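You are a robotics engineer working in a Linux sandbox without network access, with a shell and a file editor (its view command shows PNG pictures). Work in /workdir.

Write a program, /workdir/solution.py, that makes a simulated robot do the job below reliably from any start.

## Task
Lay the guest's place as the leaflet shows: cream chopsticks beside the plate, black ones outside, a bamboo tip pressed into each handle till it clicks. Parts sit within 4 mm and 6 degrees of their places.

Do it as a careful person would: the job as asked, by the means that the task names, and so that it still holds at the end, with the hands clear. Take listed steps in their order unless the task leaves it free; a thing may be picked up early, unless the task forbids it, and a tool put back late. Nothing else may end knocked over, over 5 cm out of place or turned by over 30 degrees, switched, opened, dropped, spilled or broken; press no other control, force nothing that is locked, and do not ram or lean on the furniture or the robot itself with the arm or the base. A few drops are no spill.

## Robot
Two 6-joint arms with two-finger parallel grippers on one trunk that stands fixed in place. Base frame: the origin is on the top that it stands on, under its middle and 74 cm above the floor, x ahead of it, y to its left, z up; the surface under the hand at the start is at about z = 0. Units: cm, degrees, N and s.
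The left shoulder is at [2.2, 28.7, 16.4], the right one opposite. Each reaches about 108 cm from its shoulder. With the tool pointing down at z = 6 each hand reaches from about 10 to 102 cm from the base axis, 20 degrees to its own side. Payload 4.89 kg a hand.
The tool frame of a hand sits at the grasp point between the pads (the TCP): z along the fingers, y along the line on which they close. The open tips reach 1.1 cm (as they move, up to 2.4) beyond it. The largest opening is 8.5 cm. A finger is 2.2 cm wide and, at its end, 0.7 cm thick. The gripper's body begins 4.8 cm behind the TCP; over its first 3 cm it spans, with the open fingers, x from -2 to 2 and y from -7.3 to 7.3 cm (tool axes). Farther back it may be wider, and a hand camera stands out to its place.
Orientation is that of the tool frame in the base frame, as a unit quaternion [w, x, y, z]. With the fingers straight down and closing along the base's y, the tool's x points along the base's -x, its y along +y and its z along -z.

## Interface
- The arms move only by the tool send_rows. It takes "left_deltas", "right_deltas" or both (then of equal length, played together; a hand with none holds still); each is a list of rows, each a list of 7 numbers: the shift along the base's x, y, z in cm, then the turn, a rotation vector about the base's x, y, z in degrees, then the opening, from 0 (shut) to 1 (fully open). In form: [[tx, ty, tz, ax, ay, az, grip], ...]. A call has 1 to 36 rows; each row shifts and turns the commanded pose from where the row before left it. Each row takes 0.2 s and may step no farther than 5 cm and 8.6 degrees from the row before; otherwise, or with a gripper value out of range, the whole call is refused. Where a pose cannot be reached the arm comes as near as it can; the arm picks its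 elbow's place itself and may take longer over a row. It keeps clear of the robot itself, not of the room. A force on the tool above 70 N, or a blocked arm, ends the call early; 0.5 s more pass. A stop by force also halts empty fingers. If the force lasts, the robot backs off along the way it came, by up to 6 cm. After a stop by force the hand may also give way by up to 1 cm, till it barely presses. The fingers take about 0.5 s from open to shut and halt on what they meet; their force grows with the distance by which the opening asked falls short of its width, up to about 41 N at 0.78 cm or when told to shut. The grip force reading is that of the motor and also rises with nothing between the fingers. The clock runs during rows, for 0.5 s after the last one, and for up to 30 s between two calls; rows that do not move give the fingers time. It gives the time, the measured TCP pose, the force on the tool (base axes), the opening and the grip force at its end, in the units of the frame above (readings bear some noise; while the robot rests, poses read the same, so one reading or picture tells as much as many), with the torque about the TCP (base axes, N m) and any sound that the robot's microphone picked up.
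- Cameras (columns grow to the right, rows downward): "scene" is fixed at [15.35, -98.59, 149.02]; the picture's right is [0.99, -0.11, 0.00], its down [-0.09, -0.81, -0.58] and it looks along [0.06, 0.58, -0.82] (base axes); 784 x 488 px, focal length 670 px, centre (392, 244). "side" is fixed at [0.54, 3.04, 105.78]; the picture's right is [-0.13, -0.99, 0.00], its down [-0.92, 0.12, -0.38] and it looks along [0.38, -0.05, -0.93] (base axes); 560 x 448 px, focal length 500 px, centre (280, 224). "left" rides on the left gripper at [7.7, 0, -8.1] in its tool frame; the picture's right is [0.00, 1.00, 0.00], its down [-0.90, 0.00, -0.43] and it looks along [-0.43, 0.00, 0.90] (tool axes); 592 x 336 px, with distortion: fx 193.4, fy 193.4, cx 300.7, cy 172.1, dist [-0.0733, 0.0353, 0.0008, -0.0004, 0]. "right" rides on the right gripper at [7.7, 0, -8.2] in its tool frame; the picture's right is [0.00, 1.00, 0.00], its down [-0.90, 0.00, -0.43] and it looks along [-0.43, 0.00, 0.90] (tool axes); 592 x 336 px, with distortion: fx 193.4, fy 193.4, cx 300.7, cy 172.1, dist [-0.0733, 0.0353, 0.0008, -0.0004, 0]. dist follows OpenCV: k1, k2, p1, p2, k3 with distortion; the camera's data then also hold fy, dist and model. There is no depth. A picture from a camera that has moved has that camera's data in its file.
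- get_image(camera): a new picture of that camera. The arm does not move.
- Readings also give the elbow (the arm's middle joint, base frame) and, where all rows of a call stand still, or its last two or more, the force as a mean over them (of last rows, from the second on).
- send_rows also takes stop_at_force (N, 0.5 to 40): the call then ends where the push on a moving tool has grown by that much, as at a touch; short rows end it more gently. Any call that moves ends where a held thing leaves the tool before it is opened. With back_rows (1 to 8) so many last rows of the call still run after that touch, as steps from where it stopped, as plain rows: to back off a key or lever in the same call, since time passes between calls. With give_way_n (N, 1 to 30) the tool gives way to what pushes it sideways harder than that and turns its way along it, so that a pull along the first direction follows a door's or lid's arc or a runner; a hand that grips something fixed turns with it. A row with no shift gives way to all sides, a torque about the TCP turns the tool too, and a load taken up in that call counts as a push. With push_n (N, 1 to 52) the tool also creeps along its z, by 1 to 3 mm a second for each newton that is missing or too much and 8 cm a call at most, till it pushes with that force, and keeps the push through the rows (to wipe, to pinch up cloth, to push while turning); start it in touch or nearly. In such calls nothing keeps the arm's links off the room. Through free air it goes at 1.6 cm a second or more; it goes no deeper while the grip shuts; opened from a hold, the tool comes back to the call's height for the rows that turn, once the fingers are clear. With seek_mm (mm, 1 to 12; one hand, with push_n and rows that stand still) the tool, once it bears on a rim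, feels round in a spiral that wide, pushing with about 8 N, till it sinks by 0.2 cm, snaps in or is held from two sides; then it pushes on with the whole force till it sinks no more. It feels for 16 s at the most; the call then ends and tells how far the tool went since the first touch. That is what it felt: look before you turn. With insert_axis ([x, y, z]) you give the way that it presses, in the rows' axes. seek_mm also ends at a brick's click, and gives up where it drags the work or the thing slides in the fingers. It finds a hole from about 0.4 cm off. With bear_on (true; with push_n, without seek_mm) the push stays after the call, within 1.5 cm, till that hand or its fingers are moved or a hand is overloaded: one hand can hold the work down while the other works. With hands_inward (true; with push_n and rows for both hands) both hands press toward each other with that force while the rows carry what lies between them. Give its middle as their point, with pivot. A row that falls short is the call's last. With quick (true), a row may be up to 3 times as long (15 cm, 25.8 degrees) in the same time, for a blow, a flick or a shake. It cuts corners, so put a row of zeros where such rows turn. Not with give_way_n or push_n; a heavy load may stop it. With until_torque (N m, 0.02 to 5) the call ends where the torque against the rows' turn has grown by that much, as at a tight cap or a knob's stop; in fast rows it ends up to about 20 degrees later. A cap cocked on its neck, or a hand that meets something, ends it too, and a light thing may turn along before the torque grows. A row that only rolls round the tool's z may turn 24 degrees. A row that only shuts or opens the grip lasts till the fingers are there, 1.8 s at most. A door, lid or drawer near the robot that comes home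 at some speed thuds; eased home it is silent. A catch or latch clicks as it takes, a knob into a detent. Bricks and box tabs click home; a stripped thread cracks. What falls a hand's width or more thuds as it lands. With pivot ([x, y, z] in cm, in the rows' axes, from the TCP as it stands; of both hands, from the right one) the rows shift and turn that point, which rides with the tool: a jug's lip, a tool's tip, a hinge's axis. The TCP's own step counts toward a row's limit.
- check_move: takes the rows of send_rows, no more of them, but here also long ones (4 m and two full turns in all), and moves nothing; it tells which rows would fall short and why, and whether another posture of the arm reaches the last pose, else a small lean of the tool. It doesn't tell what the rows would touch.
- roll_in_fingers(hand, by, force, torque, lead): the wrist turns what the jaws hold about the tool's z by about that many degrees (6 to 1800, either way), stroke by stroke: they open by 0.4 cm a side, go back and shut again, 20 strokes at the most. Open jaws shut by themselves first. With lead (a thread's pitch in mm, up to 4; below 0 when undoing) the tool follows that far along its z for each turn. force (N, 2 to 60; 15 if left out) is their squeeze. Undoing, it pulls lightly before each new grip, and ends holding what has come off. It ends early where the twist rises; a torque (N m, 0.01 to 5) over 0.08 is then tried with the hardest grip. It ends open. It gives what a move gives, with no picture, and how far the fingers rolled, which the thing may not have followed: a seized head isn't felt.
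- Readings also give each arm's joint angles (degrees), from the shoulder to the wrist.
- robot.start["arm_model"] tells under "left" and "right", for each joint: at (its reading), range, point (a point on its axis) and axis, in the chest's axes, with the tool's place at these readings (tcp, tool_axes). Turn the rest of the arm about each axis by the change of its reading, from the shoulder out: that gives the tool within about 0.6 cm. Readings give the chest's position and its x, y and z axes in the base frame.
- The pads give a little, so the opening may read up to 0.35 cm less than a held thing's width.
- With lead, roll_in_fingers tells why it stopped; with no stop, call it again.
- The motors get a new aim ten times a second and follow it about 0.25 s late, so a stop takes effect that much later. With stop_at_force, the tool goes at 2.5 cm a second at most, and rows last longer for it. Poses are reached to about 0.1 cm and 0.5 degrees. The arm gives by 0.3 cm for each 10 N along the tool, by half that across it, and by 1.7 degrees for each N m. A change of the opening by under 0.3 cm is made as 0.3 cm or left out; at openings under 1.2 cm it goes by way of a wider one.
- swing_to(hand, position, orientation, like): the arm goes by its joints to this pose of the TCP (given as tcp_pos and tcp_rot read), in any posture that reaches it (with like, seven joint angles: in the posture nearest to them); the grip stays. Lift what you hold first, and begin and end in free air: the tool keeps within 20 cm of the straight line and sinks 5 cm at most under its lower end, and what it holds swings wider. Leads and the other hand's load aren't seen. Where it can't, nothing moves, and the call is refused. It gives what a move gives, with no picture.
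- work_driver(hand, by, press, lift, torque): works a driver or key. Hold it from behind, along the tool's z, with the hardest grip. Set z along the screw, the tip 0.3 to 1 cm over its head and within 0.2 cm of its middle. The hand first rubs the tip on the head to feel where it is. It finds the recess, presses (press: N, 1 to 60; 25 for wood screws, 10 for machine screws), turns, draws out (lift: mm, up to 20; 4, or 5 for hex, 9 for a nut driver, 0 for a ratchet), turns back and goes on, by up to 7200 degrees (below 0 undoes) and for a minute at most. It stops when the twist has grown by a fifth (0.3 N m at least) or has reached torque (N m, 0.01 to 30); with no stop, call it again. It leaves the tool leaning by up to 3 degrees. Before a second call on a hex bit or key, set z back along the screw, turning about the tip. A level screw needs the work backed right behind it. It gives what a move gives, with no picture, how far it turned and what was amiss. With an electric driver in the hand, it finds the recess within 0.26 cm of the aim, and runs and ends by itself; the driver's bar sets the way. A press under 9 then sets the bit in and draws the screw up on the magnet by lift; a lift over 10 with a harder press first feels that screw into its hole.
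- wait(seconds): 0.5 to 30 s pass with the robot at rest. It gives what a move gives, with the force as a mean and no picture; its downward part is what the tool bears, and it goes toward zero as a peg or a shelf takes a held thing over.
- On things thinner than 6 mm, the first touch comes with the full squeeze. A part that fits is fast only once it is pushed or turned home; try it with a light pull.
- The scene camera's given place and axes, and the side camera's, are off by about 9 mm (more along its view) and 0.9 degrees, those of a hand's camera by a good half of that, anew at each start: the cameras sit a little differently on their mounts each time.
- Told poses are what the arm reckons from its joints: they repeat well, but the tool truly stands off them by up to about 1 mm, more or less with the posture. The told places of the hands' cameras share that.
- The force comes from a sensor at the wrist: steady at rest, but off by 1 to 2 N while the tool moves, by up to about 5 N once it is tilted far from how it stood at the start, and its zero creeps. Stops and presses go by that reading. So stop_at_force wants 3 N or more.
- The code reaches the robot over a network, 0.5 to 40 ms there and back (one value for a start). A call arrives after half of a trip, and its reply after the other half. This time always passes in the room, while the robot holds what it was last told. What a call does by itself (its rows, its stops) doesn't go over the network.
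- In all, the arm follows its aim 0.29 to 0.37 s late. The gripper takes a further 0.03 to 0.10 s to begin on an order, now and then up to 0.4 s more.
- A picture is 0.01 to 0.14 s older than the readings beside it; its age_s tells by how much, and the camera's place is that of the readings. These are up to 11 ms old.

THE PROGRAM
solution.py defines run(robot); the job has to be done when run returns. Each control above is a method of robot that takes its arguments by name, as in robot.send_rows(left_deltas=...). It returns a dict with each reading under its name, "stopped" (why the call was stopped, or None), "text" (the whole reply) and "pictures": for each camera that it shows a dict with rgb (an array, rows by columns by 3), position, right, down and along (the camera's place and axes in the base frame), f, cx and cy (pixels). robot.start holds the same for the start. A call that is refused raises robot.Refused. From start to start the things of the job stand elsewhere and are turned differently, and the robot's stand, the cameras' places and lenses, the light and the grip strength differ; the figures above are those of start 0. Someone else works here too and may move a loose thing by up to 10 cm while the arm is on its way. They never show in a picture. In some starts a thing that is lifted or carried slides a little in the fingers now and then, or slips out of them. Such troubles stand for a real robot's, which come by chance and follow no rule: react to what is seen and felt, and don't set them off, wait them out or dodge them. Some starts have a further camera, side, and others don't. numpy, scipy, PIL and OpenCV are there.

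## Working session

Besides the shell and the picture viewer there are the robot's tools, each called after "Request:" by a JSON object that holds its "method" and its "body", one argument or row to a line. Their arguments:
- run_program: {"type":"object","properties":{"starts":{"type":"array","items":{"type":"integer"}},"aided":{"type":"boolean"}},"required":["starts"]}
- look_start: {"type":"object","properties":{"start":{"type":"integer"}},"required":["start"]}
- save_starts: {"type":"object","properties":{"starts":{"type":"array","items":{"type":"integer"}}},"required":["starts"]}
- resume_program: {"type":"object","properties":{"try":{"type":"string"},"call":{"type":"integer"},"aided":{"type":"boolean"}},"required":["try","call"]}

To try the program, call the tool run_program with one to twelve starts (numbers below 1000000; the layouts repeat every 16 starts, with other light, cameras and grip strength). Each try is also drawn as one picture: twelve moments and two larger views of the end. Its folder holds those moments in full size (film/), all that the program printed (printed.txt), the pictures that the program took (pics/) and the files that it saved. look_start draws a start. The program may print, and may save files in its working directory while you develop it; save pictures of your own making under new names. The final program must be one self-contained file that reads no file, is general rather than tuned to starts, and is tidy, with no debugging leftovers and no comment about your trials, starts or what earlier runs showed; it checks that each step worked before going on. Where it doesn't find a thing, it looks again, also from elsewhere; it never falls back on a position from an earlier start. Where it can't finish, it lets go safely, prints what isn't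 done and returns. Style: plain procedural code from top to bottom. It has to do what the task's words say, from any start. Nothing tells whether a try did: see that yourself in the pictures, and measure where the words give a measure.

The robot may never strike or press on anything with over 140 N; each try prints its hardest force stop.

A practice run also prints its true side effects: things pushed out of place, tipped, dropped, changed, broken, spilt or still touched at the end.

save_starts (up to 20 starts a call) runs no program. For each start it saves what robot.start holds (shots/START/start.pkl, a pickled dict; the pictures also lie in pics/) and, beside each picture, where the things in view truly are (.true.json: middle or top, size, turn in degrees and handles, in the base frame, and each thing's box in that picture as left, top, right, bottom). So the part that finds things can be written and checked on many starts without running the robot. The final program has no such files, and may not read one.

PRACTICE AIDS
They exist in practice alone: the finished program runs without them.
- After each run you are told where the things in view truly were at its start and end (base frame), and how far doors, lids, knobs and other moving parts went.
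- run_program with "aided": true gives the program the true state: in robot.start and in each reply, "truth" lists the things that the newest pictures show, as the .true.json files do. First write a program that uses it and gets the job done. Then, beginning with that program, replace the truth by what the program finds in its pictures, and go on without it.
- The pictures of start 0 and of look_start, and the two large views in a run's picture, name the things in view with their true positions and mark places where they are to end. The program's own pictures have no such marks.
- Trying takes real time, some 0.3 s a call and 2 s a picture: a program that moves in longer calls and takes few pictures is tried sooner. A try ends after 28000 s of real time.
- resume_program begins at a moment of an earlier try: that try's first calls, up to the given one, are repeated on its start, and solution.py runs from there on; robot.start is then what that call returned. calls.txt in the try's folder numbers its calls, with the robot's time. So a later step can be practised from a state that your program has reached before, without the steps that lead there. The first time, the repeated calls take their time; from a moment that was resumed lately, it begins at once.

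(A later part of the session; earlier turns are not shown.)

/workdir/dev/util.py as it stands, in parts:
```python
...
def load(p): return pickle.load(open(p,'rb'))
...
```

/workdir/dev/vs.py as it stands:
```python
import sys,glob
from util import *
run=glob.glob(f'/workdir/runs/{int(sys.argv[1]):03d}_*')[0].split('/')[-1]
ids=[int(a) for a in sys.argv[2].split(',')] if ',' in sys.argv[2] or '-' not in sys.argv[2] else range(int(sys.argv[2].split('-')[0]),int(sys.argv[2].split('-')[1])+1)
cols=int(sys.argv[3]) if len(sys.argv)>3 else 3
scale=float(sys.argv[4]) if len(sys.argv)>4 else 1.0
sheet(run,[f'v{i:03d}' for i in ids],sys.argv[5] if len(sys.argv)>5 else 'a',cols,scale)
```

```bash
cd /workdir; python3 - <<'E'
import json,pickle,glob
import numpy as np
for s in range(16):
    T={}
    for cam in ('scene','side','left','right'):
        try: d=json.load(open(f'shots/{s}/pics/000_{cam}.true.json'))
        except: continue
        for t in (d if isinstance(d,list) else d['things']): T[(t['name'],tuple(t['centre']))]=t
    st=pickle.load(open(f'shots/{s}/start.pkl','rb'))
    def f(n): 
        r=[t for k,t in sorted(T.items()) if n in k[0]]
        return r
    g=lambda t:'(%5.1f %5.1f %4.0f)'%(t['centre'][0],t['centre'][1],t['yaw'])
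    print(s,'B',g(f('board')[0]),'china',g(f('china')[0]),'rest',g(f('k rest')[0]),'cup',g(f('cup')[0]),'pl',g(f('plate')[0]),'tray',g(f('k tray')[0]),'leaf',g(f('leaflet')[0]),'L',np.round(st['left_tcp_pos']),'R',np.round(st['right_tcp_pos']), set(k[0] for k in T)-{'lacquer place board','chopstick rest','bone plate','handleless cup','cream chopstick handle','black chopstick handle','bamboo tip','place setting leaflet','china tray','chopstick tray'})
E
ls runs; cat shots/0/pics/000_scene.json
```

```text
0 B ( 30.2   3.4  -86) china ( 37.0  39.4  -93) rest ( 26.2  43.2  -93) cup ( 30.4  32.0  -93) pl ( 43.0  39.0  -93) tray ( 32.2 -29.4  -87) leaf ( 58.6   3.5  -90) L [54. 14. 26.] R [ 63. -30.  31.] set()
1 B ( 30.3  -0.5  -13) china ( 39.0  34.9  -97) rest ( 28.5  39.3  -97) cup ( 31.9  27.8  -97) pl ( 45.0  34.1  -97) tray ( 36.2 -32.1  -88) leaf ( 64.0  -3.4  -89) L [55.  9. 33.] R [ 61. -38.  31.] set()
2 B ( 37.6   9.5  -90) china ( 36.5  42.0  -88) rest ( 25.4  44.8  -88) cup ( 30.6  34.0  -88) pl ( 42.5  42.2  -88) tray ( 36.6 -22.6  -91) leaf ( 65.3  10.9  -93) L [49. 28. 30.] R [ 55. -24.  29.] set()
3 B ( 32.2   3.7  -91) china ( 35.2  38.4  -84) rest ( 24.0  40.5  -84) cup ( 29.8  30.1  -84) pl ( 41.2  39.0  -84) tray ( 30.8 -29.1  -90) leaf ( 60.8  -0.1  -89) L [62. 20. 31.] R [ 52. -37.  34.] set()
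002_start1
003_start0
004_start0
005_start0
006_start12
007_start12
008_start0
009_start0
010_start0
011_start0
012_start0
013_start0
014_start0
015_start0
{"position": [15.35, -98.59, 149.02], "right": [0.9942, -0.1078, 0.0], "down": [-0.0879, -0.8107, -0.5788], "along": [0.0624, 0.5754, -0.8155], "f": 670.4, "cx": 392.0, "cy": 244.0, "age_s": 0.022}Traceback (most recent call last):
  File "<stdin>", line 14, in <module>
IndexError: list index out of range
```

```bash
cd /workdir; python3 - <<'E'
import cv2,numpy as np
ims=[cv2.imread(f'shots/{s}/pics/000_scene.png') for s in range(16)]
ims=[cv2.resize(i,(470,293)) for i in ims]
cv2.imwrite('view/a.png',np.vstack([np.hstack(ims[i:i+4]) for i in range(0,16,4)]))
E
```

```text
(no output)
```

View /workdir/view/a.png

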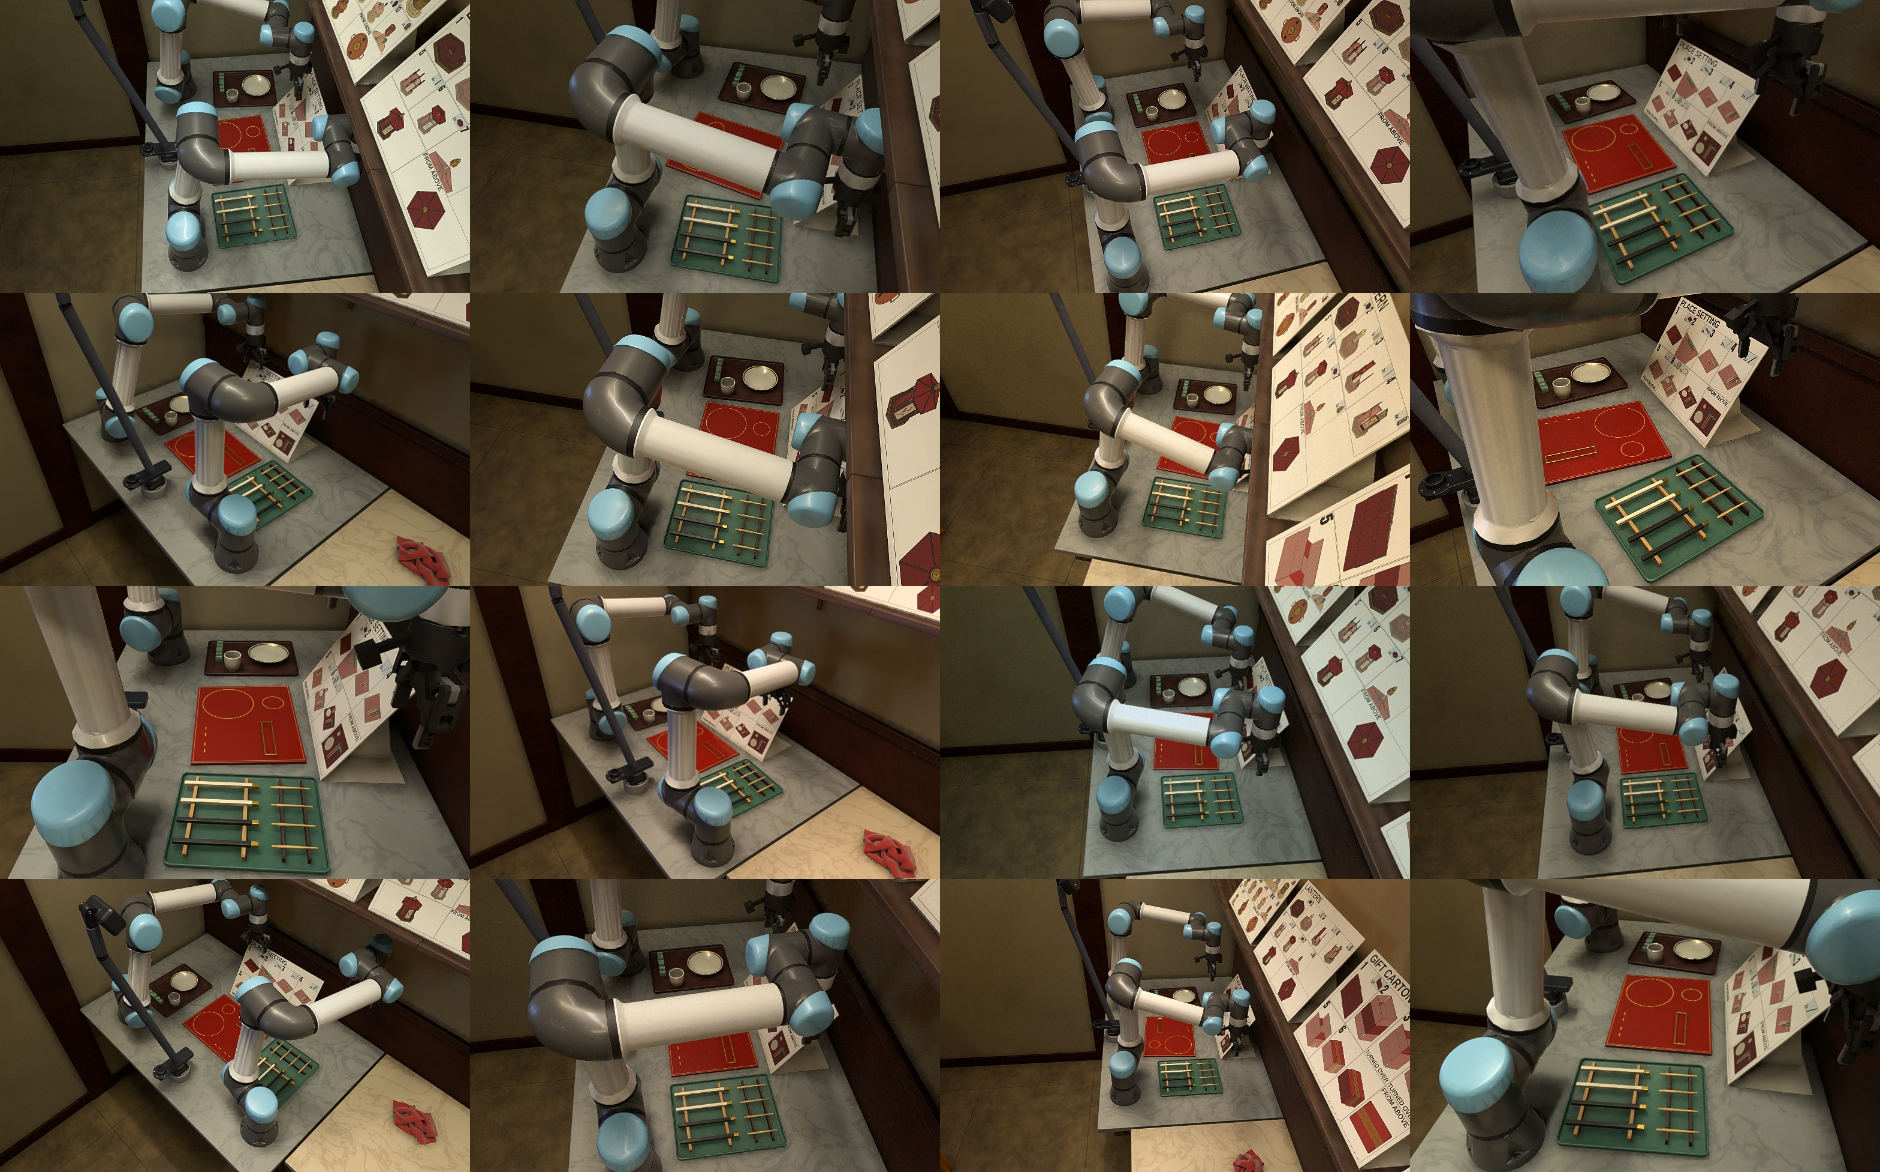

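```bash
cd /workdir; python3 - <<'E'
import json,pickle,glob
import numpy as np
L={}
for s in range(16):
    T={}
    for cam in ('scene','side','left','right'):
        try: d=json.load(open(f'shots/{s}/pics/000_{cam}.true.json'))
        except: continue
        for t in (d if isinstance(d,list) else d['things']): T[(t['name'],tuple(t['centre']))]=t
    st=pickle.load(open(f'shots/{s}/start.pkl','rb'))
    def f(n): 
        r=[t for k,t in sorted(T.items()) if n in k[0]]
        return r or [None]
    g=lambda t:'(%5.1f %5.1f %4.0f)'%(t['centre'][0],t['centre'][1],t['yaw']) if t else '        -         '
    print('%2d'%s,'B',g(f('board')[0]),'china',g(f('china')[0]),'rest',g(f('k rest')[0]),'tray',g(f('k tray')[0]),'leaf',g(f('leaflet')[0]),f('leaflet')[0]['size'],'L',np.round(st['left_tcp_pos']),'R',np.round(st['right_tcp_pos']))
    L[s]=list(T.values())
pickle.dump(L,open('dev/layouts.pkl','wb'))
E
ls runs/015_start0 runs/014_start0; cat runs/015_start0/printed.txt | cut -c1-220 | head -40
```

```text
 0 B ( 30.2   3.4  -86) china ( 37.0  39.4  -93) rest ( 26.2  43.2  -93) tray ( 32.2 -29.4  -87) leaf ( 58.6   3.5  -90) [42.0, 19.3, 26.5] L [54. 14. 26.] R [ 63. -30.  31.]
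 1 B ( 30.3  -0.5  -13) china ( 39.0  34.9  -97) rest ( 28.5  39.3  -97) tray ( 36.2 -32.1  -88) leaf ( 64.0  -3.4  -89) [42.0, 19.3, 26.5] L [55.  9. 33.] R [ 61. -38.  31.]
 2 B ( 37.6   9.5  -90) china ( 36.5  42.0  -88) rest ( 25.4  44.8  -88) tray ( 36.6 -22.6  -91) leaf ( 65.3  10.9  -93) [42.0, 19.3, 26.5] L [49. 28. 30.] R [ 55. -24.  29.]
 3 B ( 32.2   3.7  -91) china ( 35.2  38.4  -84) rest ( 24.0  40.5  -84) tray ( 30.8 -29.1  -90) leaf ( 60.8  -0.1  -89) [42.0, 19.3, 26.5] L [62. 20. 31.] R [ 52. -37.  34.]
 4 B ( 31.0   4.3  -92) china         -          rest ( 23.6  42.5  -91) tray ( 32.0 -27.9  -92) leaf ( 61.1  -0.7  -90) [42.0, 19.3, 26.5] L [61. 13. 29.] R [ 56. -28.  29.]
 5 B ( 33.0   2.5  -91) china ( 31.6  34.6  -87) rest ( 20.5  37.2  -87) tray ( 33.1 -28.5  -90) leaf ( 61.0   1.5  -90) [42.0, 19.3, 26.5] L [58. 13. 27.] R [ 62. -34.  30.]
 6 B ( 37.2   3.3  -94) china         -          rest ( 25.7  41.5  -88) tray ( 38.0 -29.3  -90) leaf ( 63.6   3.5  -90) [42.0, 19.3, 26.5] L [55. 12. 34.] R [ 63. -37.  25.]
 7 B ( 31.0   9.2  169) china ( 36.9  42.3  -94) rest ( 26.2  46.3  -94) tray ( 36.4 -23.3  -87) leaf ( 65.6  11.0  -94) [42.0, 19.3, 26.5] L [51. 24. 32.] R [ 56. -20.  31.]
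 8 B ( 32.6   3.8  -88) china ( 34.8  39.8  -90) rest ( 23.8  43.0  -90) tray ( 32.5 -29.4  -93) leaf ( 59.7   2.0  -92) [42.0, 19.3, 26.5] L [53. 17. 30.] R [ 54. -37.  32.]
 9 B ( 32.6   8.5  -90) china ( 34.2  44.1  -96) rest ( 23.6  48.5  -96) tray ( 30.6 -24.2  -93) leaf ( 59.2   3.3  -87) [42.0, 19.3, 26.5] L [51. 22. 30.] R [ 53. -19.  28.]
10 B ( 35.1  -1.6  -95) china ( 35.5  31.7  -91) rest ( 24.6  35.2  -91) tray ( 38.1 -33.5  -90) leaf ( 66.4   1.4  -89) [42.0, 19.3, 26.5] L [56.  3. 24.] R [ 54. -42.  34.]
11 B ( 32.3   3.3  -89) china ( 35.0  39.4  -83) rest ( 23.7  41.2  -83) tray ( 33.1 -28.5  -90) leaf ( 61.3  -0.3  -91) [42.0, 19.3, 26.5] L [54. 16. 25.] R [ 49. -34.  28.]
12 B ( 32.2   3.3  -90) china         -          rest ( 19.8  43.7  -91) tray         -          leaf ( 59.0  -2.0  -87) [42.0, 19.3, 26.5] L [59. 11. 29.] R [ 63. -42.  32.]
13 B ( 32.6   3.5  -90) china ( 30.6  36.0  -89) rest ( 19.5  38.9  -89) tray ( 33.1 -28.5  -90) leaf ( 59.5   4.3  -90) [42.0, 19.3, 26.5] L [54. 16. 31.] R [ 51. -24.  33.]
14 B ( 30.5  -1.2   86) china ( 36.6  33.7  -88) rest ( 25.5  36.4  -88) tray ( 38.1 -33.5  -90) leaf ( 66.0  -0.9  -90) [42.0, 19.3, 26.5] L [54. 14. 31.] R [ 57. -41.  26.]
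15 B ( 32.9   4.4  -88) china ( 33.8  38.9  -96) rest ( 23.2  43.2  -96) tray ( 30.9 -29.4  -86) leaf ( 60.7  -0.3  -90) [42.0, 19.3, 26.5] L [54. 15. 28.] R [ 64. -32.  27.]
runs/014_start0:
calls.txt
film
film.png
pics
printed.txt
solution.py
v000.pkl
v001.pkl
v002.pkl
v003.pkl
v004.pkl
v005.pkl
v006.pkl

runs/015_start0:
calls.txt
film
film.png
pics
printed.txt
solution.py
v000.pkl
v001.pkl
v002.pkl
v003.pkl
v004.pkl
v005.pkl
v006.pkl
[42.4  31.43  3.23 -5.    0.   54.  ]
near left t 317.4 [42.17 29.02  5.02 -4.97  0.09 54.05] F [0.0, -0.9, 0.4] T [0.11, -0.1, 0.05] w 1.85 0.0
  [v000 left ]
pre left t 320.7 [42.47 31.39  3.23 -4.97  0.08 53.9 ] F [-0.9, -3.3, 3.0] T [0.04, -0.11, 0.02] w 1.85 0.1
  [v001 left ]
grip left t 321.9 [42.48 31.53  3.29 -4.87 -0.2  54.47] F [-0.7, 1.8, 5.2] T [0.35, -0.26, 0.08] w 0.49 38.4
  [v002 left ]
[('bone p', [43.0, 39.0, 1.7], -93.0, 0, [0.5, 2.9])]
up left t 324.1 [42.45 31.48  5.22 -5.02 -0.02 53.9 ] F [-0.5, -0.7, -0.8] T [-0.07, -0.14, -0.02] w 0.49 38.2
[('bone p', [43.0, 38.9, 3.5], -94.0, 2, [2.0, 4.9])]
  [v003 left ]
[('bone p', [43.0, 38.9, 10.4], -94.0, 2, [9.0, 11.9])]
[ 28.34  17.26   3.73 150.     0.    54.  ] [ 28.34  17.26   3.73 150.     0.    54.  ] [42.4  31.43  3.23 -5.    0.   54.  ]
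  [v004 left ]
[('bone p', [24.6, 10.7, 4.1], 61.0, 2, [2.6, 5.6])]
over left t 338.5 [ 28.33  17.24   5.87 150.03   0.19  54.03] F [0.6, 0.1, -1.6] T [0.04, 0.09, -0.11] w 0.49 38.2
  >> 343.4 left stopped in row 22 (left hand): touch
down left t 343.4 [ 28.29  17.26   3.96 149.94   0.08  54.43] F [0.1, -0.5, -1.7] T [0.03, 0.05, -0.07] w 0.49 38.0
[('bone p', [24.6, 10.7, 2.3], 61.0, 1, [0.9, 3.6])]
open left t 344.6 [ 28.29  17.26   3.95 149.94   0.08  54.43] F [0.2, -0.5, -0.1] T [0.0, 0.1, -0.11] w 1.82 0.0
[('bone p', [24.6, 10.7, 2.2], 61.0, 0, [1.0, 3.4])]
  [v005 left ]
out left t 346.6 [ 29.45  19.33   5.72 150.09   0.13  54.42] F [1.2, -0.6, -0.3] T [-0.04, 0.2, -0.21] w 1.82 0.1
[('bone p', [24.6, 10.7, 2.2], 61.0, 0, [1.0, 3.4])] [24.53 10.65  2.2 ]
  [v006 left ]
```

```bash
cd /workdir; python3 - <<'E'
import pickle
st=pickle.load(open('shots/0/start.pkl','rb'))
print(st.keys()); 
for j in st['arm_model']['right']['joints'] if 'joints' in st['arm_model']['right'] else st['arm_model']['right'].items(): print(j)
E
grep -h ">>" runs/01[0-5]*/printed.txt | cut -c1-330 | sed 's/>> [0-9.]* //' | sort | uniq -c | sort -rn | head -20; cat dev/e10.py | head -60; tail -5 runs/013_start0/calls.txt | cut -c1-200
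```

```text
dict_keys(['stopped', 'text', 't', 'left_tcp_pos', 'left_tcp_rot', 'left_ft_force', 'left_torque', 'left_width', 'left_gripper_force', 'left_joint angles', 'left_elbow', 'right_tcp_pos', 'right_tcp_rot', 'right_ft_force', 'right_torque', 'right_width', 'right_gripper_force', 'right_joint angles', 'right_elbow', 'chest position', 'chest axes', 'pictures', 'arm_model'])
('at', [-1.27, 10.54, 0.0, 83.94, 94.49, 90.0, -1.3])
('range', [[-170.0, 170.0], [-95.0, 112.0], [0.0, 0.0], [2.0, 164.0], [-66.0, 273.0], [-170.0, 170.0], [-175.0, 175.0]])
('point', [[6.0, -42.0, 0.0], [6.31, -28.2, 0.0], [6.31, -28.2, 0.0], [13.78, -41.47, 41.79], [52.86, -42.34, 38.73], [53.14, -29.64, 38.73], [63.14, -29.86, 28.73]])
('axis', [[0.0, 0.0, 1.0], [0.0221, 0.9998, 0.0], [0.0, 0.0, 0.0], [0.0221, 0.9998, 0.0], [-0.0221, -0.9998, 0.0], [-0.9998, 0.0221, -0.0002], [0.0002, -0.0001, -1.0]])
('slides', [False, False, False, False, False, False, False])
('tcp', [63.14, -29.86, 14.53])
('tool_axes', [[-1.0, -0.0005, -0.0002], [-0.0005, 1.0, -0.0001], [0.0002, -0.0001, -1.0]])
      2   right stopped in row 5 (right hand): touch
      2   right heard: snap
      1   right the right tool went since the first touch: [-0.59, -0.25, -0.4]
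      1   right stopped in row 7 (right hand): touch
      1   right stopped in row 6 (right hand): touch
      1   right stopped in row 11 (right hand): touch
      1   left stopped in row 9 (left hand): touch
      1   left stopped in row 22 (left hand): touch
def run(robot):
    job = new_job(robot); h = 'right'
    rng = np.random.default_rng(0)
    def move(*poses, **k):
        job.aim[h] = measured_pose(job, h); go(job, h, *poses, **k)
    for mode in range(3):
        for trial in range(3):
            p = np.r_[np.array([34, -5, 9]) + rng.uniform(-2, 2, 3), -86 + rng.uniform(-5, 5), 25, 0]
            move(p + np.r_[rng.uniform(-5, 5, 2), 3, 8, 0, 0]); move(moved(p, [0, 0, 2]), p); out = [measured_pose(job, h) - p]
            for k in range(3):
                if mode == 0: move(p)
                if mode == 1: move(moved(p, [0, 0, 0.5]), p, step=0.3)
                if mode == 2: move(p + [0.3, 0.3, 0.5, 1.5, 1.5, 1.5], moved(p, [0, 0, 0.3]), p, step=0.3)
                out.append(measured_pose(job, h) - p)
            shift(job, h, [0, 0, -0.6], step=0.1, stop_at_force=3); out.append(measured_pose(job, h) - moved(p, [0, 0, -0.6]))
            print(mode); print(np.array(out))
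234 281.7 s send_rows
235 281.7 s get_image
236 281.8 s get_image
237 281.8 s get_image
238 281.9 s get_image
```

```bash
cd /workdir/dev; python3 vs.py 13 0-11 3 1.0; grep -v "^  \[" ../runs/013_start0/printed.txt | cut -c1-170 | tail -32
```

```text
pre left t 237.1 [25.69 -3.26  3.82  2.97 -7.92  0.25] F [-0.2, -0.4, 0.5] T [0.07, -0.01, -0.01] w 1.75 0.0
grip left t 238.2 [25.69 -3.17  3.85  2.85 -7.92  0.26] F [-0.3, -0.4, -0.2] T [0.06, -0.05, -0.02] w 0.92 41.0
board right [ 29.97   3.4    1.   -86.3    0.  ] 91
handle [28.6  -2.88  2.04  3.21  4.1 ] 0.7307692307692307 [ 6.18 -1.78  1.04]
held [42.36 -2.03  2.97  3.89  4.17] [42.35 -1.94  2.97  3.89  4.17] 0.6470588235294118
zero right t 243.9 [42.24 -2.14  4.41  3.31 15.99 -0.35] F [0.3, 0.5, 0.1] T [-0.04, 0.06, 0.01] w 0.53 37.5
zero left t 243.9 [25.69 -3.17  3.85  2.98 -7.92  0.14] F [-0.1, 0.1, -0.4] T [0.04, -0.04, 0.04] w 0.89 41.1
  >> 246.6 right stopped in row 11 (right hand): touch
False
push right t 246.6 [41.7  -2.2   4.41  3.31 15.77 -0.35] F [0.8, 0.2, 0.6] T [-0.01, 0.05, -0.01] w 0.53 38.1
hold left t 246.6 [25.56 -3.18  3.83  2.85 -7.92  0.26] F [-1.0, 0.1, -0.3] T [-0.01, -0.07, -0.02] w 0.89 41.1
0.25
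  >> 251.5 right heard: snap
True
push right t 251.5 [40.11 -2.41  4.22  3.05 15.54 -0.51] F [10.1, 1.6, -1.7] T [-0.02, -0.1, -0.04] w 0.53 37.5
hold left t 251.5 [25.29 -3.19  3.85  2.86 -7.92  0.15] F [-9.3, -0.2, 1.7] T [-0.06, -0.05, -0.03] w 0.89 41.0
1.86
False
push right t 256.4 [39.09 -2.51  4.28  2.85 14.49 -0.33] F [32.0, 1.8, 1.9] T [0.1, -0.46, -0.04] w 0.53 38.2
hold left t 256.4 [24.64 -3.18  3.8   2.51 -7.11  0.19] F [-30.0, -2.9, 2.8] T [0.1, 0.2, -0.05] w 0.89 40.9
2.88
back 2.87 [29.1  2.7  0. ]
back 2.83 [27.   2.7  0.6]
back 2.74 [24.3  1.7  1.7]
back 2.68 [21.3  2.   2.4]
back 2.64 [19.9  1.4  2.7]
back 2.57 [18.2  0.9  2.9]
back 2.47 [16.4  1.1  1. ]
back 2.4 [14.6  1.5  1.7]
back 2.31 [12.3  1.8  2.2]
back 2.25 [10.6  1.5  2.7]
('bamboo', [39.3, -2.5, 2.8], -86.0, 86, [2.1, 3.5]) [('cream ', [28.4, -0.3, 2.0], -88.0, 86, [1.0, 3.1]), ('cream ', [28.2, -3.0, 2.0], -87.0, 86, [1.0, 3.0])] [('lacqu
```

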